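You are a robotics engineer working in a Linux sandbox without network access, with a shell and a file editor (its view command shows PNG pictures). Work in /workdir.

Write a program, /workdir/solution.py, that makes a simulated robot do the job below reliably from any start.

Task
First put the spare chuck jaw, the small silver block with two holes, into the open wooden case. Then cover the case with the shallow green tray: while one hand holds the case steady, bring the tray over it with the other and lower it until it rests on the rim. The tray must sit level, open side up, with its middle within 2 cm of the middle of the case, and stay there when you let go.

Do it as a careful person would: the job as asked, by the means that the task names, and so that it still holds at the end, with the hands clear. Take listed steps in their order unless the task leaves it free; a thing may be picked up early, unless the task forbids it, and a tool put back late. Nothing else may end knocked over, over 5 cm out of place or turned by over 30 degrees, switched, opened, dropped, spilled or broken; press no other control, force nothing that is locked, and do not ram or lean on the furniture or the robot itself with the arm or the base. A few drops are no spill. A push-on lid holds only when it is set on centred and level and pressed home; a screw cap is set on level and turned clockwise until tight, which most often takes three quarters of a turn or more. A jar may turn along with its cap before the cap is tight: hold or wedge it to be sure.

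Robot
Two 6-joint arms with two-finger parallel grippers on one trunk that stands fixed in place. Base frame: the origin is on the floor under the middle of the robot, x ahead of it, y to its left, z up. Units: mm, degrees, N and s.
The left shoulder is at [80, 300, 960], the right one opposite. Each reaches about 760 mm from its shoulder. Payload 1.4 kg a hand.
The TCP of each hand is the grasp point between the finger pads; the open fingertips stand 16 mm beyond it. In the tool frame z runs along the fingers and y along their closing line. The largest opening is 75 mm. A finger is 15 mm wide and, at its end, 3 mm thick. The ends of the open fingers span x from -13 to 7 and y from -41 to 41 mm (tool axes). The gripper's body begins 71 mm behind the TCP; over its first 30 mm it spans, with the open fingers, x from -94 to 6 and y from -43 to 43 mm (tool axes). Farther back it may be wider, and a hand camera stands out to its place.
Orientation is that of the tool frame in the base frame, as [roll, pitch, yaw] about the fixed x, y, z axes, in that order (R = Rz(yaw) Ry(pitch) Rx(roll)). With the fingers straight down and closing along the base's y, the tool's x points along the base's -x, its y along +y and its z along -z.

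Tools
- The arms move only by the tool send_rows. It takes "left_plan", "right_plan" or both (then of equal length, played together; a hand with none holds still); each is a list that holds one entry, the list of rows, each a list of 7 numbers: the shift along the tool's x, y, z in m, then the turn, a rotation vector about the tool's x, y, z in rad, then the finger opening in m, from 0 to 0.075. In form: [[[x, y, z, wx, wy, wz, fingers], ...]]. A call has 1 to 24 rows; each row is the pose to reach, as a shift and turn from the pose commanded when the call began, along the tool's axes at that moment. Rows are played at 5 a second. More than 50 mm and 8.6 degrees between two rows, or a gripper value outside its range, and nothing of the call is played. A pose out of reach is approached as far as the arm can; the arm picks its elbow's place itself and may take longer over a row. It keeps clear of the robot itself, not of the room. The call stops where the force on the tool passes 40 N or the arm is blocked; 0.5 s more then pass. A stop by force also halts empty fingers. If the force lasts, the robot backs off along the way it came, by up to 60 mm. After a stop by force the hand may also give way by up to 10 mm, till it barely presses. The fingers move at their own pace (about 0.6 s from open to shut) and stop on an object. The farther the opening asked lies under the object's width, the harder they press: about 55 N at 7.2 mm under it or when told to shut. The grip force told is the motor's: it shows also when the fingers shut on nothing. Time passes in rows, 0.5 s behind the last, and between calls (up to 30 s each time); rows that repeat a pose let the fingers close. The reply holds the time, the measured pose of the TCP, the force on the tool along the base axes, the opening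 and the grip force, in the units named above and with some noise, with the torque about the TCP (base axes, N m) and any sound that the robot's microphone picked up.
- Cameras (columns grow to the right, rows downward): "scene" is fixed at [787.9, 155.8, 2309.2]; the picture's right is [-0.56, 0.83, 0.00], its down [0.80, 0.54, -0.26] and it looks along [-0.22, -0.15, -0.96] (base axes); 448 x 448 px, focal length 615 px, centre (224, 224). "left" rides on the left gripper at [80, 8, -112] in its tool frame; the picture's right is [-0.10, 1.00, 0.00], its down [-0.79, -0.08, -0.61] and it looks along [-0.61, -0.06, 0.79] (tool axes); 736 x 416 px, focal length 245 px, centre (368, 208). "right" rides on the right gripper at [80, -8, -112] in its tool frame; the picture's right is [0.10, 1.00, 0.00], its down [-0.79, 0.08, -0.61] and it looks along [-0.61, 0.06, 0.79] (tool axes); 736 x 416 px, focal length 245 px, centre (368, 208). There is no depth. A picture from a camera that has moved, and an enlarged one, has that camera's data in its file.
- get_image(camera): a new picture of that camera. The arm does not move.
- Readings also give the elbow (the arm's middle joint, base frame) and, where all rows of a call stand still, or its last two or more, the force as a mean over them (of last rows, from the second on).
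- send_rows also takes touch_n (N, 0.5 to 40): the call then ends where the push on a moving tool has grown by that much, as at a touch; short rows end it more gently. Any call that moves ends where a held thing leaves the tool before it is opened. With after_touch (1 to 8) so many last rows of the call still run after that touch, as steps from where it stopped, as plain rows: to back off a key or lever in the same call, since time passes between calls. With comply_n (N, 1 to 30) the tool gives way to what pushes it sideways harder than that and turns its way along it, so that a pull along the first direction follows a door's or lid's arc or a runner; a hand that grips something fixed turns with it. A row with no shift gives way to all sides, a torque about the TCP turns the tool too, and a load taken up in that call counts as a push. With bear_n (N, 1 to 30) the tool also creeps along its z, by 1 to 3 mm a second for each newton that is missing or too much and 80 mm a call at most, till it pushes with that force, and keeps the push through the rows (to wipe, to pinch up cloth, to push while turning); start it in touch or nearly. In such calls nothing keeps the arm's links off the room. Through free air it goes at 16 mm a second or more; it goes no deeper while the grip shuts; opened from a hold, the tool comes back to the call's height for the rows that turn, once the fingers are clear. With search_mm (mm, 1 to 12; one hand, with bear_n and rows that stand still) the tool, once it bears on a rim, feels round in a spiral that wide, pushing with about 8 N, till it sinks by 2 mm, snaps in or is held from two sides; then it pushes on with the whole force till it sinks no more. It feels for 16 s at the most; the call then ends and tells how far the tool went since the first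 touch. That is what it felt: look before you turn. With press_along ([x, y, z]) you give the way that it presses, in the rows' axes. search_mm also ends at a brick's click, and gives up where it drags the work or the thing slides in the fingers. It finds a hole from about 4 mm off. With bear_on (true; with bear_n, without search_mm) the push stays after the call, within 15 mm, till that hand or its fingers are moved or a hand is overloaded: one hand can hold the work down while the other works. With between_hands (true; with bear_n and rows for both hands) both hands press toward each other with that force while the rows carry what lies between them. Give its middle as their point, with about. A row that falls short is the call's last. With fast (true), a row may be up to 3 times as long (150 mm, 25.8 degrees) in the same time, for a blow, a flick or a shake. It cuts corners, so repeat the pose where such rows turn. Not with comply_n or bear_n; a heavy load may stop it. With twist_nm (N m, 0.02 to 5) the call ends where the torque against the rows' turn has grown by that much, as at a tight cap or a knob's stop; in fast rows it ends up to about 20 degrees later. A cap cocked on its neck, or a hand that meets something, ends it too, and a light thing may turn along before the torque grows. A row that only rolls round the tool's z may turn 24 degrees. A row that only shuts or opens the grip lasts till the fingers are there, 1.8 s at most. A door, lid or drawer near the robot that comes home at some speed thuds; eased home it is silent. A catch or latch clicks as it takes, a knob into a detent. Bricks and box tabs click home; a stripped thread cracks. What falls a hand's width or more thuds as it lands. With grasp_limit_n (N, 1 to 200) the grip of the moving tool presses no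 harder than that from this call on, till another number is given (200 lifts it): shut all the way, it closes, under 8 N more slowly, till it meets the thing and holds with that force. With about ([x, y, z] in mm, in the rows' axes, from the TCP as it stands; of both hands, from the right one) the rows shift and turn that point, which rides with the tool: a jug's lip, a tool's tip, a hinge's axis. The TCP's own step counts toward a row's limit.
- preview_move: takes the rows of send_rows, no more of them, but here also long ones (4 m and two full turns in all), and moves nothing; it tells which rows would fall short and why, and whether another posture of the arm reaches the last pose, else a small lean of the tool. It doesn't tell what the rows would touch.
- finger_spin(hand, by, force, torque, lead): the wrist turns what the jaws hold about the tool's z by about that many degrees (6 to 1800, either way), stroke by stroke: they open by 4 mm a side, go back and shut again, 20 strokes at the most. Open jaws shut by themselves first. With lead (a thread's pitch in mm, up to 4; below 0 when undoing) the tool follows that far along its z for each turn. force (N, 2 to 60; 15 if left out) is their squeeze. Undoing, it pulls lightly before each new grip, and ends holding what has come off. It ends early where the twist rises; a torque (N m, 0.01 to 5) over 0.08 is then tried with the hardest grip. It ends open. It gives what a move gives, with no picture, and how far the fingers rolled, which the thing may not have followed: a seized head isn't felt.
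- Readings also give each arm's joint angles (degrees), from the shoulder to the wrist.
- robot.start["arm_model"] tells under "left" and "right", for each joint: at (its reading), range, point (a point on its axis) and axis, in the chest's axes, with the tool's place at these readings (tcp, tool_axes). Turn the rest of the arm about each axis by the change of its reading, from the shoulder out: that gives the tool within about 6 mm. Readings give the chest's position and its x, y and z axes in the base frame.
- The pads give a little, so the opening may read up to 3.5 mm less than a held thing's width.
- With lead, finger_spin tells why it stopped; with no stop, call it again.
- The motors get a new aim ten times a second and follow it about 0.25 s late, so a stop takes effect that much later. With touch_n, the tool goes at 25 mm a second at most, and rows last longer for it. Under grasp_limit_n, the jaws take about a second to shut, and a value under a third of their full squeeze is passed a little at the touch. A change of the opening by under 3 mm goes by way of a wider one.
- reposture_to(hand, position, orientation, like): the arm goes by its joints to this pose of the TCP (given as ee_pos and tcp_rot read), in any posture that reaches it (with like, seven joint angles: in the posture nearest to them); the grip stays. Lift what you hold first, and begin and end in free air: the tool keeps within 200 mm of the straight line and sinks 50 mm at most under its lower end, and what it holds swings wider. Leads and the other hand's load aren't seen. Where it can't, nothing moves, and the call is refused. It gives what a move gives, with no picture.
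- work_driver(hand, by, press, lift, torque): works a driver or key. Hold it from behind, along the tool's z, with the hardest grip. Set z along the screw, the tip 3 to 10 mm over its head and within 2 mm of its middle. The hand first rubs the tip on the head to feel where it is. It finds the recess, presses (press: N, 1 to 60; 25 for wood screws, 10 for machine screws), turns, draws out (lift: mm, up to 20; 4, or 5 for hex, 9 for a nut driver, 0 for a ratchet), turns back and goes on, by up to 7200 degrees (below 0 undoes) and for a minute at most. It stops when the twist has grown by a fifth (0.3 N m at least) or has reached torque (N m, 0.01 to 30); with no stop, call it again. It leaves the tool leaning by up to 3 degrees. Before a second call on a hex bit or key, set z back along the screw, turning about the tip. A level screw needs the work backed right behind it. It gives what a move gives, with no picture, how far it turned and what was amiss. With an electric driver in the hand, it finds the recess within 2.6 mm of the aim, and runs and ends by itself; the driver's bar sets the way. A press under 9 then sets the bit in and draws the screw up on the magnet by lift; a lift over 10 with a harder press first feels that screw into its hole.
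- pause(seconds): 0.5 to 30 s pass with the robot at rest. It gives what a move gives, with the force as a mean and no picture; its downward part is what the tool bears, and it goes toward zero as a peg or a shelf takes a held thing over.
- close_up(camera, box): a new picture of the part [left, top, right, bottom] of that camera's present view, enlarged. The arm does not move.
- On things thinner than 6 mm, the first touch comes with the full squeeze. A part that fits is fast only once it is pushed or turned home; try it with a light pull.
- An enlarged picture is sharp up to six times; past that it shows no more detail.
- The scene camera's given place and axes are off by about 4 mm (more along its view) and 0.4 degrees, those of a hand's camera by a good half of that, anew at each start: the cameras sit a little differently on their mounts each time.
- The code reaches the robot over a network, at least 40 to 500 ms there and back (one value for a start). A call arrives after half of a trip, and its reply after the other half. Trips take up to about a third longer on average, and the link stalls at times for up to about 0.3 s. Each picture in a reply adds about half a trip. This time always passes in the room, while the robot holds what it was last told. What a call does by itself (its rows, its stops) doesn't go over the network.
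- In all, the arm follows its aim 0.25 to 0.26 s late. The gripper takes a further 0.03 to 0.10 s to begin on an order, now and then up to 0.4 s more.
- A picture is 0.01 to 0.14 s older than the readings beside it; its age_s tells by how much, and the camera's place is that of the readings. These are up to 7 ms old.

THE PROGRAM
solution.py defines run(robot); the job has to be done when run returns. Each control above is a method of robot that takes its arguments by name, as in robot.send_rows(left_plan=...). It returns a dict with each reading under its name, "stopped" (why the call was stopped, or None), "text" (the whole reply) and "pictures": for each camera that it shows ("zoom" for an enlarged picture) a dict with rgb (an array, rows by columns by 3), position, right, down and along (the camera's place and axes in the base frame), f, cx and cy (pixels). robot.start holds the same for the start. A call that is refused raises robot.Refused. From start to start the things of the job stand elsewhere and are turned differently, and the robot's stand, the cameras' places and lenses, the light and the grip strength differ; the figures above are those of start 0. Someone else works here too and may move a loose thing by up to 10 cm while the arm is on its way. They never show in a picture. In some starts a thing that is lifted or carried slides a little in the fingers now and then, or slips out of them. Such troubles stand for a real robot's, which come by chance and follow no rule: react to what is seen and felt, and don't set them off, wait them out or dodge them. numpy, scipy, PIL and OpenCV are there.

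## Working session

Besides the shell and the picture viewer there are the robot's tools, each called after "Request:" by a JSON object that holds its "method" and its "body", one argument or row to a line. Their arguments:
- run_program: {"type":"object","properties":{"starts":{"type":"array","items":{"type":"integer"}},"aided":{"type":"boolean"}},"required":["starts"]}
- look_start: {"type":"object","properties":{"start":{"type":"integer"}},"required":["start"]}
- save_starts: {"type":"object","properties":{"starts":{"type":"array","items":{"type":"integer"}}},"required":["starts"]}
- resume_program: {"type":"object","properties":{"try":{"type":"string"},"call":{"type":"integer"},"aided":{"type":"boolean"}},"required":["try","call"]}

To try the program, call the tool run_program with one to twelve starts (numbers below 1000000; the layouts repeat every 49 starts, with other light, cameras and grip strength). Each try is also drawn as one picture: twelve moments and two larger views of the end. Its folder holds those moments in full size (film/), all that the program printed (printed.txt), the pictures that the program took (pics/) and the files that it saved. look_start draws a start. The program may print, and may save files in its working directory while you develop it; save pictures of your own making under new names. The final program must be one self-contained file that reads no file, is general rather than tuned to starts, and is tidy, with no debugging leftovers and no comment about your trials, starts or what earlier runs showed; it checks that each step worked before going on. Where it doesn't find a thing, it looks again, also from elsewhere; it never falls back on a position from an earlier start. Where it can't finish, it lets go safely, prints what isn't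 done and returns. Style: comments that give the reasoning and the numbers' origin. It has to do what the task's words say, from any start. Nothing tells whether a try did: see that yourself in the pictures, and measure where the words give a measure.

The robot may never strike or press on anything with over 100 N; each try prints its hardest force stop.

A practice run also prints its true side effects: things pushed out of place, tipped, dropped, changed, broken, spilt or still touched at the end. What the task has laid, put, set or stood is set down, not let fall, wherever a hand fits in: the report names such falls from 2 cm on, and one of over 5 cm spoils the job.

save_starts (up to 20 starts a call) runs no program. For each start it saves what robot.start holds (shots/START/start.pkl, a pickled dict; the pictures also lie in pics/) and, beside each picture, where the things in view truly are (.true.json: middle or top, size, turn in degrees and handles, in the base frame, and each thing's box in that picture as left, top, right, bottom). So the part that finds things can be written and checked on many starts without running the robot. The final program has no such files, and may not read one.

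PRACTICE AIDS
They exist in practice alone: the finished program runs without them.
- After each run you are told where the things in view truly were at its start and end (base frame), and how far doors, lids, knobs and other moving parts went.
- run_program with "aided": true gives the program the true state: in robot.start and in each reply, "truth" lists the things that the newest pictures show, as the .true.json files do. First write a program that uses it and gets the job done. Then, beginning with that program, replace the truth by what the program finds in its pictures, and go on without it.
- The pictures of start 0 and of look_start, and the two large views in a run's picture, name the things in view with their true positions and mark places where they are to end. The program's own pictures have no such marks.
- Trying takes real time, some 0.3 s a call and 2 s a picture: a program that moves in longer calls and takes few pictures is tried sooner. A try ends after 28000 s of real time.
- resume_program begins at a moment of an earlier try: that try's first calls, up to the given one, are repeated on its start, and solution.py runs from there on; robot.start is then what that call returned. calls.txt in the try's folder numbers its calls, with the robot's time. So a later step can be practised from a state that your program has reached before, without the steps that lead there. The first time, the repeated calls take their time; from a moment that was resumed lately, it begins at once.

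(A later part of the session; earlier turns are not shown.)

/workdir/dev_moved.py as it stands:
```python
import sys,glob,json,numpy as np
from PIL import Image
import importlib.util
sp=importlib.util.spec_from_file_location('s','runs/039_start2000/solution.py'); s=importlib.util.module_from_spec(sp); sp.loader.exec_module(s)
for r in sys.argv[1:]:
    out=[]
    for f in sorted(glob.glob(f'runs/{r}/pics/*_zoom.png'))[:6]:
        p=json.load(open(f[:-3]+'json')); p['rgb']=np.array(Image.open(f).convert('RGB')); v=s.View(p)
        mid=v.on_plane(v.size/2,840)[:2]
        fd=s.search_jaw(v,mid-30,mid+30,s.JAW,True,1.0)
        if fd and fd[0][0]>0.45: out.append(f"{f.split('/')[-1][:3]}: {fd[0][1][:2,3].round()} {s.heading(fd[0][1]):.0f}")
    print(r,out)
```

View /workdir/pics/sheet.png

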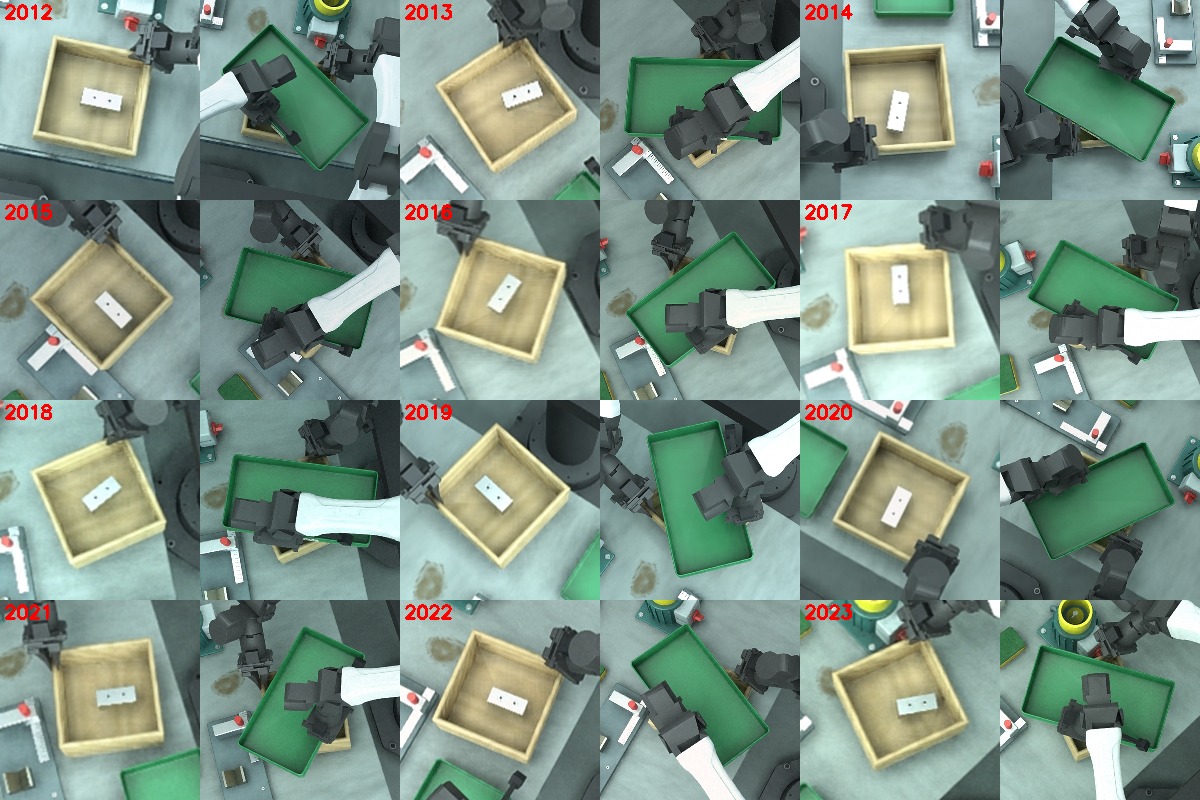

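Request:
{"method": "run_program", "body": {
  "starts": [2024,2025,2026,2027,2028,2029,2030,2031,2032,2033,2034,2035]
}}

```text
start 2024: the program ran to its end; ended at 213 s after 113 calls; force stops 0; side effects: none; picture: runs/043_start2024/film.png
truly, at the start (base frame, mm): soft chuck jaw middle [593.0, -209.0, 820.0], turned 15.0 degrees; small wooden case middle [450.0, -41.0, 849.0], turned -179.0 degrees; finished parts tray middle [436.0, 282.0, 822.0], turned -90.0 degrees; deburrer switch middle [648.0, -240.0, 842.0], turned to -40.0 degrees (shut -40.0, open 40.0); parts scale tare button middle [664.0, 505.0, 819.0], slid to -0.0 (shut 0.0, open 2.0); deburring cone middle [740.0, -240.0, 918.0], turned to 0.0 degrees (shut 0.0, open 360.0); gauge slide middle [688.0, 55.0, 845.0], slid to 0.0 (shut 0.0, open 56.0); parts scale middle [750.0, 560.0, 809.0], turned -90.0 degrees
truly, at the end (base frame, mm): small wooden case middle [450.0, -41.0, 849.0], turned -179.0 degrees; finished parts tray middle [455.0, -39.0, 920.0], turned -35.0 degrees; feed dial middle [252.0, -752.0, 1065.0], turned to 60.0 degrees (shut -60.0, open 60.0); mode switch middle [197.0, -754.0, 1065.0], turned to 40.0 degrees (shut -40.0, open 40.0); home key middle [305.0, -759.0, 1073.0], slid to -0.0 (shut 0.0, open 3.0); chip conveyor key middle [328.0, -759.0, 1073.0], slid to -0.0 (shut 0.0, open 3.0); panel key on its tie wire middle [310.0, -768.0, 1119.0], turned to 0.0 degrees (shut 0.0, open 6.0); door key middle [396.0, -759.0, 1073.0], slid to -0.0 (shut 0.0, open 3.0); reset key middle [240.0, -777.0, 1166.0], slid to -0.0 (shut 0.0, open 3.0); spindle jog key middle [272.0, -777.0, 1166.0], slid to -0.0 (shut 0.0, open 3.0); cycle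 stop key middle [206.0, -777.0, 1166.0], slid to -0.0 (shut 0.0, open 3.0); counter zero key middle [304.0, -777.0, 1166.0], slid to -0.0 (shut 0.0, open 3.0); cycle start key middle [172.0, -777.0, 1166.0], slid to -0.0 (shut 0.0, open 3.0); chuck key middle [419.0, -759.0, 1073.0], slid to -0.0 (shut 0.0, open 3.0); drives on key middle [458.0, -761.0, 1065.0], slid to -0.0 (shut 0.0, open 3.0)
truly, parts that move: deburrer switch turns from -40 (shut) to 40 (open) degrees: -40 at the start, -40 to -40 on the way, -40 at the end; parts scale tare button slides from 0 (shut) to 2 (open) mm: -0 at the start, -0 to -0 on the way, -0 at the end; deburring cone turns from 0 (shut) to 360 (open) degrees: 0 at the start, 0 to 0 on the way, 0 at the end; gauge slide slides from 0 (shut) to 56 (open) mm: 0 at the start, 0 to 0 on the way, 0 at the end; home key slides from 0 (shut) to 3 (open) mm: -0 at the start, -0 to -0 on the way, -0 at the end; chip conveyor key slides from 0 (shut) to 3 (open) mm: -0 at the start, -0 to -0 on the way, -0 at the end; lamp key slides from 0 (shut) to 3 (open) mm: -0 at the start, -0 to -0 on the way, -0 at the end; panel key on its tie wire turns from 0 (shut) to 6 (open) degrees: 0 at the start, 0 to 0 on the way, 0 at the end
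Done: the jaw is in the case and the tray rests on the rim, 4 mm from the middle.

start 2025: the program ran to its end; ended at 266 s after 140 calls; force stops 0; side effects: none; picture: runs/043_start2025/film.png
truly, at the start (base frame, mm): soft chuck jaw middle [359.0, -72.0, 820.0], turned -61.0 degrees; small wooden case middle [375.0, 133.0, 849.0], turned 109.0 degrees; finished parts tray middle [337.0, 483.0, 822.0], turned -90.0 degrees; deburrer switch middle [548.0, -140.0, 842.0], turned to -40.0 degrees (shut -40.0, open 40.0); deburring cone middle [640.0, -140.0, 918.0], turned to 0.0 degrees (shut 0.0, open 360.0); gauge slide middle [588.0, 155.0, 845.0], slid to 0.0 (shut 0.0, open 56.0); parts scale tare button middle [564.0, 605.0, 819.0], slid to -0.0 (shut 0.0, open 2.0); sponge middle [730.0, 206.0, 816.0]
truly, at the end (base frame, mm): soft chuck jaw middle [362.0, 114.0, 830.0], turned -161.0 degrees; small wooden case middle [374.0, 133.0, 849.0], turned 109.0 degrees; finished parts tray middle [374.0, 133.0, 920.0], turned 146.0 degrees; deburrer switch middle [548.0, -140.0, 842.0], turned to -40.0 degrees (shut -40.0, open 40.0); deburring cone middle [640.0, -140.0, 918.0], turned to 0.0 degrees (shut 0.0, open 360.0)
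truly, parts that move: deburrer switch turns from -40 (shut) to 40 (open) degrees: -40 at the start, -40 to -40 on the way, -40 at the end; deburring cone turns from 0 (shut) to 360 (open) degrees: 0 at the start, 0 to 0 on the way, 0 at the end; gauge slide slides from 0 (shut) to 56 (open) mm: 0 at the start, 0 to 0 on the way, 0 at the end; parts scale tare button slides from 0 (shut) to 2 (open) mm: -0 at the start, -0 to -0 on the way, -0 at the end; coolant key slides from 0 (shut) to 3 (open) mm: -0 at the start, -0 to -0 on the way, -0 at the end; lamp key slides from 0 (shut) to 3 (open) mm: -0 at the start, -0 to -0 on the way, -0 at the end; chip conveyor key slides from 0 (shut) to 3 (open) mm: -0 at the start, -0 to -0 on the way, -0 at the end; home key slides from 0 (shut) to 3 (open) mm: -0 at the start, -0 to -0 on the way, -0 at the end
Setback: the tray has been moved.
Done: the jaw is in the case and the tray rests on the rim, 3 mm from the middle.

start 2026: the program ran to its end; ended at 191 s after 113 calls; force stops 0; side effects: none; picture: runs/043_start2026/film.png
truly, at the start (base frame, mm): soft chuck jaw middle [419.0, -221.0, 820.0], turned -147.0 degrees; small wooden case middle [439.0, 25.0, 849.0], turned 6.0 degrees; finished parts tray middle [399.0, 479.0, 822.0], turned -90.0 degrees; deburrer switch middle [548.0, -190.0, 842.0], turned to -40.0 degrees (shut -40.0, open 40.0); deburring cone middle [640.0, -190.0, 918.0], turned to 0.0 degrees (shut 0.0, open 360.0); gauge slide middle [588.0, 105.0, 845.0], slid to 0.0 (shut 0.0, open 56.0); parts scale tare button middle [564.0, 555.0, 819.0], slid to -0.0 (shut 0.0, open 2.0); chip brush middle [745.0, 380.0, 808.0], turned -92.0 degrees; sponge middle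 [730.0, 89.0, 816.0]; parts scale middle [650.0, 610.0, 809.0], turned -90.0 degrees
truly, at the end (base frame, mm): small wooden case middle [439.0, 25.0, 849.0], turned 6.0 degrees; finished parts tray middle [444.0, 23.0, 920.0], turned 151.0 degrees; door key middle [296.0, -709.0, 1073.0], slid to -0.0 (shut 0.0, open 3.0); chuck key middle [319.0, -709.0, 1073.0], slid to -0.0 (shut 0.0, open 3.0); drives on key middle [358.0, -711.0, 1065.0], slid to -0.0 (shut 0.0, open 3.0); deburrer switch middle [548.0, -190.0, 842.0], turned to -40.0 degrees (shut -40.0, open 40.0); way oil key middle [374.0, -730.0, 1176.0], slid to -0.0 (shut 0.0, open 3.0); deburring cone middle [640.0, -190.0, 918.0], turned to 0.0 degrees (shut 0.0, open 360.0)
truly, parts that move: deburrer switch turns from -40 (shut) to 40 (open) degrees: -40 at the start, -40 to -40 on the way, -40 at the end; deburring cone turns from 0 (shut) to 360 (open) degrees: 0 at the start, 0 to 0 on the way, 0 at the end; gauge slide slides from 0 (shut) to 56 (open) mm: 0 at the start, 0 to 0 on the way, 0 at the end; parts scale tare button slides from 0 (shut) to 2 (open) mm: -0 at the start, -0 to -0 on the way, -0 at the end; drives on key slides from 0 (shut) to 3 (open) mm: -0 at the start, -0 to -0 on the way, -0 at the end; press ram slides from 0 (shut) to 40 (open) mm: -0 at the start, -0 to -0 on the way, -0 at the end; press lever turns from 0 (shut) to 70 (open) degrees: -0 at the start, -0 to -0 on the way, -0 at the end; door key slides from 0 (shut) to 3 (open) mm: -0 at the start, -0 to -0 on the way, -0 at the end
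Done: the jaw is in the case and the tray rests on the rim, 3 mm from the middle.

start 2027: the program ran to its end; ended at 211 s after 122 calls; force stops 0; side effects: none; picture: runs/043_start2027/film.png
truly, at the start (base frame, mm): soft chuck jaw middle [539.0, -132.0, 820.0], turned -11.0 degrees; small wooden case middle [464.0, 92.0, 849.0], turned -100.0 degrees; finished parts tray middle [483.0, 533.0, 822.0], turned -90.0 degrees; deburrer switch middle [598.0, -240.0, 842.0], turned to -40.0 degrees (shut -40.0, open 40.0); deburring cone middle [690.0, -240.0, 918.0], turned to 0.0 degrees (shut 0.0, open 360.0); parts scale tare button middle [614.0, 505.0, 819.0], slid to -0.0 (shut 0.0, open 2.0); gauge slide middle [638.0, 55.0, 845.0], slid to 0.0 (shut 0.0, open 56.0); parts scale middle [700.0, 560.0, 809.0], turned -90.0 degrees; chip brush middle [795.0, 330.0, 808.0], turned -92.0 degrees; sponge middle [780.0, 149.0, 816.0]
truly, at the end (base frame, mm): small wooden case middle [465.0, 92.0, 849.0], turned -100.0 degrees; finished parts tray middle [468.0, 88.0, 920.0], turned -134.0 degrees; deburrer switch middle [598.0, -240.0, 842.0], turned to -40.0 degrees (shut -40.0, open 40.0); deburring cone middle [690.0, -240.0, 918.0], turned to 0.0 degrees (shut 0.0, open 360.0)
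truly, parts that move: deburrer switch turns from -40 (shut) to 40 (open) degrees: -40 at the start, -40 to -40 on the way, -40 at the end; deburring cone turns from 0 (shut) to 360 (open) degrees: 0 at the start, 0 to 0 on the way, 0 at the end; parts scale tare button slides from 0 (shut) to 2 (open) mm: -0 at the start, -0 to -0 on the way, -0 at the end; gauge slide slides from 0 (shut) to 56 (open) mm: 0 at the start, 0 to 0 on the way, 0 at the end
Setback: the right hand does not see the jaw where it was.
Done: the jaw is in the case and the tray rests on the rim, 3 mm from the middle.

start 2028: the program ran to its end; ended at 228 s after 135 calls; force stops 0; side effects: none; picture: runs/043_start2028/film.png
truly, at the start (base frame, mm): soft chuck jaw middle [546.0, -124.0, 820.0], turned -150.0 degrees; small wooden case middle [434.0, 102.0, 849.0], turned -68.0 degrees; finished parts tray middle [415.0, 429.0, 822.0], turned -90.0 degrees; deburrer switch middle [598.0, -140.0, 842.0], turned to -40.0 degrees (shut -40.0, open 40.0); gauge slide middle [638.0, 155.0, 845.0], slid to 0.0 (shut 0.0, open 56.0); deburring cone middle [690.0, -140.0, 918.0], turned to 0.0 degrees (shut 0.0, open 360.0); parts scale tare button middle [614.0, 605.0, 819.0], slid to -0.0 (shut 0.0, open 2.0); sponge middle [780.0, 169.0, 816.0]; chip brush middle [795.0, 430.0, 808.0], turned -92.0 degrees
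truly, at the end (base frame, mm): small wooden case middle [433.0, 102.0, 849.0], turned -68.0 degrees; finished parts tray middle [437.0, 104.0, 920.0], turned 147.0 degrees; chip conveyor key middle [278.0, -659.0, 1073.0], slid to -0.0 (shut 0.0, open 3.0); lamp key middle [301.0, -659.0, 1073.0], slid to -0.0 (shut 0.0, open 3.0); coolant key middle [323.0, -659.0, 1073.0], slid to -0.0 (shut 0.0, open 3.0); door key middle [346.0, -659.0, 1073.0], slid to -0.0 (shut 0.0, open 3.0); chuck key middle [369.0, -659.0, 1073.0], slid to -0.0 (shut 0.0, open 3.0); drives on key middle [408.0, -661.0, 1065.0], slid to -0.0 (shut 0.0, open 3.0); way oil key middle [424.0, -680.0, 1176.0], slid to -0.0 (shut 0.0, open 3.0); deburrer switch middle [598.0, -140.0, 842.0], turned to -40.0 degrees (shut -40.0, open 40.0)
truly, parts that move: deburrer switch turns from -40 (shut) to 40 (open) degrees: -40 at the start, -40 to -40 on the way, -40 at the end; gauge slide slides from 0 (shut) to 56 (open) mm: 0 at the start, 0 to 0 on the way, 0 at the end; deburring cone turns from 0 (shut) to 360 (open) degrees: 0 at the start, 0 to 0 on the way, 0 at the end; parts scale tare button slides from 0 (shut) to 2 (open) mm: -0 at the start, -0 to -0 on the way, -0 at the end; coolant key slides from 0 (shut) to 3 (open) mm: -0 at the start, -0 to -0 on the way, -0 at the end; door key slides from 0 (shut) to 3 (open) mm: -0 at the start, -0 to -0 on the way, -0 at the end; feed dial turns from -60 (shut) to 60 (open) degrees: 60 at the start, 60 to 60 on the way, 60 at the end; chuck key slides from 0 (shut) to 3 (open) mm: -0 at the start, -0 to -0 on the way, -0 at the end
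Setback: the jaw has slipped out of the right hand.
Done: the jaw is in the case and the tray rests on the rim, 4 mm from the middle.

start 2029: the program ran to its end; ended at 289 s after 134 calls; force stops 0; side effects: none; picture: runs/043_start2029/film.png
truly, at the start (base frame, mm): soft chuck jaw middle [349.0, -152.0, 820.0], turned 142.0 degrees; small wooden case middle [397.0, 104.0, 849.0], turned -42.0 degrees; finished parts tray middle [421.0, 494.0, 822.0], turned -90.0 degrees; deburrer switch middle [548.0, -190.0, 842.0], turned to -40.0 degrees (shut -40.0, open 40.0); deburring cone middle [640.0, -190.0, 918.0], turned to 0.0 degrees (shut 0.0, open 360.0); gauge slide middle [588.0, 105.0, 845.0], slid to 0.0 (shut 0.0, open 56.0); parts scale tare button middle [564.0, 555.0, 819.0], slid to -0.0 (shut 0.0, open 2.0); chip brush middle [745.0, 380.0, 808.0], turned -92.0 degrees; sponge middle [730.0, 110.0, 816.0]; parts scale middle [650.0, 610.0, 809.0], turned -90.0 degrees
truly, at the end (base frame, mm): small wooden case middle [397.0, 105.0, 849.0], turned -42.0 degrees; finished parts tray middle [397.0, 100.0, 920.0], turned 89.0 degrees; door key middle [296.0, -709.0, 1073.0], slid to -0.0 (shut 0.0, open 3.0); chuck key middle [319.0, -709.0, 1073.0], slid to -0.0 (shut 0.0, open 3.0); drives on key middle [358.0, -711.0, 1065.0], slid to -0.0 (shut 0.0, open 3.0); way oil key middle [374.0, -730.0, 1176.0], slid to -0.0 (shut 0.0, open 3.0); deburrer switch middle [548.0, -190.0, 842.0], turned to -40.0 degrees (shut -40.0, open 40.0); deburring cone middle [640.0, -190.0, 918.0], turned to 0.0 degrees (shut 0.0, open 360.0)
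truly, parts that move: deburrer switch turns from -40 (shut) to 40 (open) degrees: -40 at the start, -40 to -40 on the way, -40 at the end; deburring cone turns from 0 (shut) to 360 (open) degrees: 0 at the start, 0 to 0 on the way, 0 at the end; gauge slide slides from 0 (shut) to 56 (open) mm: 0 at the start, 0 to 0 on the way, 0 at the end; parts scale tare button slides from 0 (shut) to 2 (open) mm: -0 at the start, -0 to -0 on the way, -0 at the end; drives on key slides from 0 (shut) to 3 (open) mm: -0 at the start, -0 to -0 on the way, -0 at the end; panel key on its tie wire turns from 0 (shut) to 6 (open) degrees: 0 at the start, 0 to 0 on the way, 0 at the end; mode switch turns from -40 (shut) to 40 (open) degrees: 40 at the start, 40 to 40 on the way, 40 at the end; cycle stop key slides from 0 (shut) to 3 (open) mm: -0 at the start, -0 to -0 on the way, -0 at the end
Setback: the left hand does not see the jaw where it was.
Done: the jaw is in the case and the tray rests on the rim, 4 mm from the middle.

start 2030: the program ran to its end; ended at 199 s after 118 calls; force stops 0; side effects: none; picture: runs/043_start2030/film.png
truly, at the start (base frame, mm): soft chuck jaw middle [574.0, -193.0, 820.0], turned -167.0 degrees; small wooden case middle [498.0, -34.0, 849.0], turned 86.0 degrees; finished parts tray middle [429.0, 348.0, 822.0], turned -90.0 degrees; deburrer switch middle [648.0, -240.0, 842.0], turned to -40.0 degrees (shut -40.0, open 40.0); parts scale tare button middle [664.0, 505.0, 819.0], slid to -0.0 (shut 0.0, open 2.0); deburring cone middle [740.0, -240.0, 918.0], turned to 0.0 degrees (shut 0.0, open 360.0); gauge slide middle [688.0, 55.0, 845.0], slid to 0.0 (shut 0.0, open 56.0); parts scale middle [750.0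, 560.0, 809.0], turned -90.0 degrees
truly, at the end (base frame, mm): soft chuck jaw middle [483.0, -46.0, 830.0], turned 176.0 degrees; small wooden case middle [499.0, -34.0, 849.0], turned 86.0 degrees; finished parts tray middle [499.0, -34.0, 920.0], turned 140.0 degrees; home key middle [305.0, -759.0, 1073.0], slid to -0.0 (shut 0.0, open 3.0); chip conveyor key middle [328.0, -759.0, 1073.0], slid to -0.0 (shut 0.0, open 3.0); lamp key middle [351.0, -759.0, 1073.0], slid to -0.0 (shut 0.0, open 3.0); coolant key middle [373.0, -759.0, 1073.0], slid to -0.0 (shut 0.0, open 3.0); door key middle [396.0, -759.0, 1073.0], slid to -0.0 (shut 0.0, open 3.0); chuck key middle [419.0, -759.0, 1073.0], slid to -0.0 (shut 0.0, open 3.0); drives on key middle [458.0, -761.0, 1065.0], slid to -0.0 (shut 0.0, open 3.0); deburrer switch middle [648.0, -240.0, 842.0], turned to -40.0 degrees (shut -40.0, open 40.0)
truly, parts that move: deburrer switch turns from -40 (shut) to 40 (open) degrees: -40 at the start, -40 to -40 on the way, -40 at the end; parts scale tare button slides from 0 (shut) to 2 (open) mm: -0 at the start, -0 to -0 on the way, -0 at the end; deburring cone turns from 0 (shut) to 360 (open) degrees: 0 at the start, 0 to 0 on the way, 0 at the end; gauge slide slides from 0 (shut) to 56 (open) mm: 0 at the start, 0 to 0 on the way, 0 at the end; home key slides from 0 (shut) to 3 (open) mm: -0 at the start, -0 to -0 on the way, -0 at the end; chip conveyor key slides from 0 (shut) to 3 (open) mm: -0 at the start, -0 to -0 on the way, -0 at the end; lamp key slides from 0 (shut) to 3 (open) mm: -0 at the start, -0 to -0 on the way, -0 at the end; coolant key slides from 0 (shut) to 3 (open) mm: -0 at the start, -0 to -0 on the way, -0 at the end
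Done: the jaw is in the case and the tray rests on the rim, 1 mm from the middle.

start 2031: the program ran to its end; ended at 211 s after 113 calls; force stops 0; side effects: none; picture: runs/043_start2031/film.png
truly, at the start (base frame, mm): soft chuck jaw middle [531.0, -276.0, 820.0], turned 53.0 degrees; small wooden case middle [473.0, -75.0, 849.0], turned 12.0 degrees; finished parts tray middle [446.0, 287.0, 822.0], turned -90.0 degrees; deburrer switch middle [598.0, -190.0, 842.0], turned to -40.0 degrees (shut -40.0, open 40.0); gauge slide middle [638.0, 105.0, 845.0], slid to 0.0 (shut 0.0, open 56.0); deburring cone middle [690.0, -190.0, 918.0], turned to 0.0 degrees (shut 0.0, open 360.0); parts scale tare button middle [614.0, 555.0, 819.0], slid to -0.0 (shut 0.0, open 2.0); chip brush middle [795.0, 380.0, 808.0], turned -92.0 degrees; parts scale middle [700.0, 610.0, 809.0], turned -90.0 degrees
truly, at the end (base frame, mm): small wooden case middle [473.0, -75.0, 849.0], turned 12.0 degrees; finished parts tray middle [478.0, -73.0, 920.0], turned 166.0 degrees; feed dial middle [202.0, -703.0, 1065.0], turned to 60.0 degrees (shut -60.0, open 60.0); home key middle [255.0, -709.0, 1073.0], slid to -0.0 (shut 0.0, open 3.0); chip conveyor key middle [278.0, -709.0, 1073.0], slid to -0.0 (shut 0.0, open 3.0); mode switch middle [147.0, -704.0, 1065.0], turned to 40.0 degrees (shut -40.0, open 40.0); panel key on its tie wire middle [260.0, -718.0, 1119.0], turned to 0.0 degrees (shut 0.0, open 6.0); spindle jog key middle [222.0, -727.0, 1166.0], slid to -0.0 (shut 0.0, open 3.0); counter zero key middle [254.0, -727.0, 1166.0], slid to -0.0 (shut 0.0, open 3.0); reset key middle [190.0, -727.0, 1166.0], slid to -0.0 (shut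 0.0, open 3.0); cycle stop key middle [156.0, -727.0, 1166.0], slid to -0.0 (shut 0.0, open 3.0); parts scale tare button middle [614.0, 555.0, 819.0], slid to -0.0 (shut 0.0, open 2.0)
truly, parts that move: deburrer switch turns from -40 (shut) to 40 (open) degrees: -40 at the start, -40 to -40 on the way, -40 at the end; gauge slide slides from 0 (shut) to 56 (open) mm: 0 at the start, 0 to 0 on the way, 0 at the end; deburring cone turns from 0 (shut) to 360 (open) degrees: 0 at the start, 0 to 0 on the way, 0 at the end; parts scale tare button slides from 0 (shut) to 2 (open) mm: -0 at the start, -0 to -0 on the way, -0 at the end; feed dial turns from -60 (shut) to 60 (open) degrees: 60 at the start, 60 to 60 on the way, 60 at the end; home key slides from 0 (shut) to 3 (open) mm: -0 at the start, -0 to -0 on the way, -0 at the end; chip conveyor key slides from 0 (shut) to 3 (open) mm: -0 at the start, -0 to -0 on the way, -0 at the end; mode switch turns from -40 (shut) to 40 (open) degrees: 40 at the start, 40 to 40 on the way, 40 at the end
Done: the jaw is in the case and the tray rests on the rim, 3 mm from the middle.

start 2032: the program ran to its end; ended at 207 s after 123 calls; force stops 0; side effects: none; picture: runs/043_start2032/film.png
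truly, at the start (base frame, mm): soft chuck jaw middle [610.0, -56.0, 820.0], turned -112.0 degrees; small wooden case middle [401.0, 82.0, 849.0], turned -78.0 degrees; finished parts tray middle [407.0, 494.0, 822.0], turned -90.0 degrees; deburrer switch middle [598.0, -190.0, 842.0], turned to -40.0 degrees (shut -40.0, open 40.0); gauge slide middle [638.0, 105.0, 845.0], slid to 0.0 (shut 0.0, open 56.0); deburring cone middle [690.0, -190.0, 918.0], turned to 0.0 degrees (shut 0.0, open 360.0); parts scale tare button middle [614.0, 555.0, 819.0], slid to -0.0 (shut 0.0, open 2.0); chip brush middle [795.0, 380.0, 808.0], turned -92.0 degrees; sponge middle [780.0, 153.0, 816.0]; parts scale middle [700.0, 610.0, 809.0], turned -90.0 degrees
truly, at the end (base frame, mm): small wooden case middle [401.0, 82.0, 849.0], turned -78.0 degrees; finished parts tray middle [402.0, 82.0, 920.0], turned 158.0 degrees; lamp key middle [301.0, -709.0, 1073.0], slid to -0.0 (shut 0.0, open 3.0); coolant key middle [323.0, -709.0, 1073.0], slid to -0.0 (shut 0.0, open 3.0); door key middle [346.0, -709.0, 1073.0], slid to -0.0 (shut 0.0, open 3.0); chuck key middle [369.0, -709.0, 1073.0], slid to -0.0 (shut 0.0, open 3.0); drives on key middle [408.0, -711.0, 1065.0], slid to -0.0 (shut 0.0, open 3.0); way oil key middle [424.0, -730.0, 1176.0], slid to -0.0 (shut 0.0, open 3.0); deburrer switch middle [598.0, -190.0, 842.0], turned to -40.0 degrees (shut -40.0, open 40.0)
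truly, parts that move: deburrer switch turns from -40 (shut) to 40 (open) degrees: -40 at the start, -40 to -40 on the way, -40 at the end; gauge slide slides from 0 (shut) to 56 (open) mm: 0 at the start, 0 to 0 on the way, 0 at the end; deburring cone turns from 0 (shut) to 360 (open) degrees: 0 at the start, 0 to 0 on the way, 0 at the end; parts scale tare button slides from 0 (shut) to 2 (open) mm: -0 at the start, -0 to -0 on the way, -0 at the end; chip conveyor key slides from 0 (shut) to 3 (open) mm: -0 at the start, -0 to -0 on the way, -0 at the end; home key slides from 0 (shut) to 3 (open) mm: -0 at the start, -0 to -0 on the way, -0 at the end; drives on key slides from 0 (shut) to 3 (open) mm: -0 at the start, -0 to -0 on the way, -0 at the end; panel key on its tie wire turns from 0 (shut) to 6 (open) degrees: 0 at the start, 0 to 0 on the way, 0 at the end
Setback: the right hand does not see the jaw where it was.
Done: the jaw is in the case and the tray rests on the rim, 1 mm from the middle.

start 2033: the program ran to its end; ended at 219 s after 139 calls; force stops 0; side effects: none; picture: runs/043_start2033/film.png
truly, at the start (base frame, mm): soft chuck jaw middle [506.0, -286.0, 820.0], turned 42.0 degrees; small wooden case middle [398.0, -111.0, 849.0], turned -173.0 degrees; finished parts tray middle [350.0, 239.0, 822.0], turned -90.0 degrees; gauge slide middle [588.0, 105.0, 845.0], slid to 0.0 (shut 0.0, open 56.0); parts scale tare button middle [564.0, 555.0, 819.0], slid to -0.0 (shut 0.0, open 2.0); chip brush middle [745.0, 380.0, 808.0], turned -92.0 degrees; parts scale middle [650.0, 610.0, 809.0], turned -90.0 degrees
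truly, at the end (base frame, mm): soft chuck jaw middle [402.0, -132.0, 830.0], turned 82.0 degrees; small wooden case middle [398.0, -112.0, 849.0], turned -173.0 degrees; finished parts tray middle [399.0, -112.0, 920.0], turned -25.0 degrees; door key middle [296.0, -709.0, 1073.0], slid to -0.0 (shut 0.0, open 3.0); chuck key middle [319.0, -709.0, 1073.0], slid to -0.0 (shut 0.0, open 3.0); drives on key middle [358.0, -711.0, 1065.0], slid to -0.0 (shut 0.0, open 3.0); deburrer switch middle [548.0, -190.0, 842.0], turned to -40.0 degrees (shut -40.0, open 40.0); way oil key middle [374.0, -730.0, 1176.0], slid to -0.0 (shut 0.0, open 3.0); deburring cone middle [640.0, -190.0, 918.0], turned to 0.0 degrees (shut 0.0, open 360.0)
truly, parts that move: gauge slide slides from 0 (shut) to 56 (open) mm: 0 at the start, 0 to 0 on the way, 0 at the end; parts scale tare button slides from 0 (shut) to 2 (open) mm: -0 at the start, -0 to -0 on the way, -0 at the end; deburrer switch turns from -40 (shut) to 40 (open) degrees: -40 at the start, -40 to -40 on the way, -40 at the end; deburring cone turns from 0 (shut) to 360 (open) degrees: 0 at the start, 0 to 0 on the way, 0 at the end; door key slides from 0 (shut) to 3 (open) mm: -0 at the start, -0 to -0 on the way, -0 at the end; chuck key slides from 0 (shut) to 3 (open) mm: -0 at the start, -0 to -0 on the way, -0 at the end; coolant key slides from 0 (shut) to 3 (open) mm: -0 at the start, -0 to -0 on the way, -0 at the end; lamp key slides from 0 (shut) to 3 (open) mm: -0 at the start, -0 to -0 on the way, -0 at the end
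Setback: the jaw has slid in the fingers.
Done: the jaw is in the case and the tray rests on the rim, 2 mm from the middle.

start 2034: the program ran to its end; ended at 187 s after 114 calls; force stops 0; side effects: none; picture: runs/043_start2034/film.png
truly, at the start (base frame, mm): soft chuck jaw middle [525.0, -195.0, 820.0], turned 28.0 degrees; small wooden case middle [456.0, 90.0, 849.0], turned -180.0 degrees; finished parts tray middle [404.0, 432.0, 822.0], turned -90.0 degrees; deburrer switch middle [598.0, -140.0, 842.0], turned to -40.0 degrees (shut -40.0, open 40.0); gauge slide middle [638.0, 155.0, 845.0], slid to 0.0 (shut 0.0, open 56.0); deburring cone middle [690.0, -140.0, 918.0], turned to 0.0 degrees (shut 0.0, open 360.0); parts scale tare button middle [614.0, 605.0, 819.0], slid to -0.0 (shut 0.0, open 2.0); sponge middle [780.0, 160.0, 816.0]; chip brush middle [795.0, 430.0, 808.0], turned -92.0 degrees
truly, at the end (base frame, mm): small wooden case middle [456.0, 89.0, 849.0], turned -179.0 degrees; finished parts tray middle [458.0, 91.0, 920.0], turned 147.0 degrees; lamp key middle [301.0, -659.0, 1073.0], slid to -0.0 (shut 0.0, open 3.0); coolant key middle [323.0, -659.0, 1073.0], slid to -0.0 (shut 0.0, open 3.0); door key middle [346.0, -659.0, 1073.0], slid to -0.0 (shut 0.0, open 3.0); chuck key middle [369.0, -659.0, 1073.0], slid to -0.0 (shut 0.0, open 3.0); drives on key middle [408.0, -661.0, 1065.0], slid to -0.0 (shut 0.0, open 3.0); way oil key middle [424.0, -680.0, 1176.0], slid to -0.0 (shut 0.0, open 3.0); deburrer switch middle [598.0, -140.0, 842.0], turned to -40.0 degrees (shut -40.0, open 40.0)
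truly, parts that move: deburrer switch turns from -40 (shut) to 40 (open) degrees: -40 at the start, -40 to -40 on the way, -40 at the end; gauge slide slides from 0 (shut) to 56 (open) mm: 0 at the start, 0 to 0 on the way, 0 at the end; deburring cone turns from 0 (shut) to 360 (open) degrees: 0 at the start, 0 to 0 on the way, 0 at the end; parts scale tare button slides from 0 (shut) to 2 (open) mm: -0 at the start, -0 to -0 on the way, -0 at the end; door key slides from 0 (shut) to 3 (open) mm: -0 at the start, -0 to -0 on the way, -0 at the end; chuck key slides from 0 (shut) to 3 (open) mm: -0 at the start, -0 to -0 on the way, -0 at the end; feed dial turns from -60 (shut) to 60 (open) degrees: 60 at the start, 60 to 60 on the way, 60 at the end; panel key on its tie wire turns from 0 (shut) to 6 (open) degrees: 0 at the start, 0 to 0 on the way, 0 at the end
Done: the jaw is in the case and the tray rests on the rim, 3 mm from the middle.

start 2035: the program ran to its end; ended at 199 s after 120 calls; force stops 0; side effects: none; picture: runs/043_start2035/film.png
truly, at the start (base frame, mm): soft chuck jaw middle [375.0, -123.0, 820.0], turned -38.0 degrees; small wooden case middle [448.0, 82.0, 849.0], turned 168.0 degrees; finished parts tray middle [489.0, 417.0, 822.0], turned -90.0 degrees; deburrer switch middle [598.0, -190.0, 842.0], turned to -40.0 degrees (shut -40.0, open 40.0); gauge slide middle [638.0, 105.0, 845.0], slid to 0.0 (shut 0.0, open 56.0); deburring cone middle [690.0, -190.0, 918.0], turned to 0.0 degrees (shut 0.0, open 360.0); parts scale tare button middle [614.0, 555.0, 819.0], slid to -0.0 (shut 0.0, open 2.0); chip brush middle [795.0, 380.0, 808.0], turned -92.0 degrees; sponge middle [780.0, 113.0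, 816.0]; parts scale middle [700.0, 610.0, 809.0], turned -90.0 degrees
truly, at the end (base frame, mm): small wooden case middle [447.0, 83.0, 849.0], turned 168.0 degrees; finished parts tray middle [451.0, 81.0, 920.0], turned 137.0 degrees; coolant key middle [323.0, -709.0, 1073.0], slid to -0.0 (shut 0.0, open 3.0); door key middle [346.0, -709.0, 1073.0], slid to -0.0 (shut 0.0, open 3.0); chuck key middle [369.0, -709.0, 1073.0], slid to -0.0 (shut 0.0, open 3.0); drives on key middle [408.0, -711.0, 1065.0], slid to -0.0 (shut 0.0, open 3.0); way oil key middle [424.0, -730.0, 1176.0], slid to -0.0 (shut 0.0, open 3.0); deburrer switch middle [598.0, -190.0, 842.0], turned to -40.0 degrees (shut -40.0, open 40.0); deburring cone middle [690.0, -190.0, 918.0], turned to 0.0 degrees (shut 0.0, open 360.0)
truly, parts that move: deburrer switch turns from -40 (shut) to 40 (open) degrees: -40 at the start, -40 to -40 on the way, -40 at the end; gauge slide slides from 0 (shut) to 56 (open) mm: 0 at the start, 0 to 0 on the way, 0 at the end; deburring cone turns from 0 (shut) to 360 (open) degrees: 0 at the start, 0 to 0 on the way, 0 at the end; parts scale tare button slides from 0 (shut) to 2 (open) mm: -0 at the start, -0 to -0 on the way, -0 at the end; chuck key slides from 0 (shut) to 3 (open) mm: -0 at the start, -0 to -0 on the way, -0 at the end; panel key on its tie wire turns from 0 (shut) to 6 (open) degrees: 0 at the start, 0 to 0 on the way, 0 at the end; drives on key slides from 0 (shut) to 3 (open) mm: -0 at the start, -0 to -0 on the way, -0 at the end; lamp key slides from 0 (shut) to 3 (open) mm: -0 at the start, -0 to -0 on the way, -0 at the end
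Done: the jaw is in the case and the tray rests on the rim, 3 mm from the middle.
```

```bash
cd /workdir; python3 dev_sheet2.py $(ls runs | grep ^043); python3 dev_moved.py 042_start2016 042_start2021 043_start2027 043_start2029 043_start2032
```

```text
042_start2016 ['008: [ 447. -248.] 170', '026: [ 358. -229.] 170']
042_start2021 ['008: [ 377. -109.] 115', '026: [ 450. -115.] 115']
043_start2027 ['008: [ 549. -124.] 170', '025: [ 480. -157.] 170']
043_start2029 ['008: [ 353. -145.] 140', '026: [ 443. -115.] 145']
043_start2032 ['008: [608. -62.] 70', '025: [677. -58.] 70']
```

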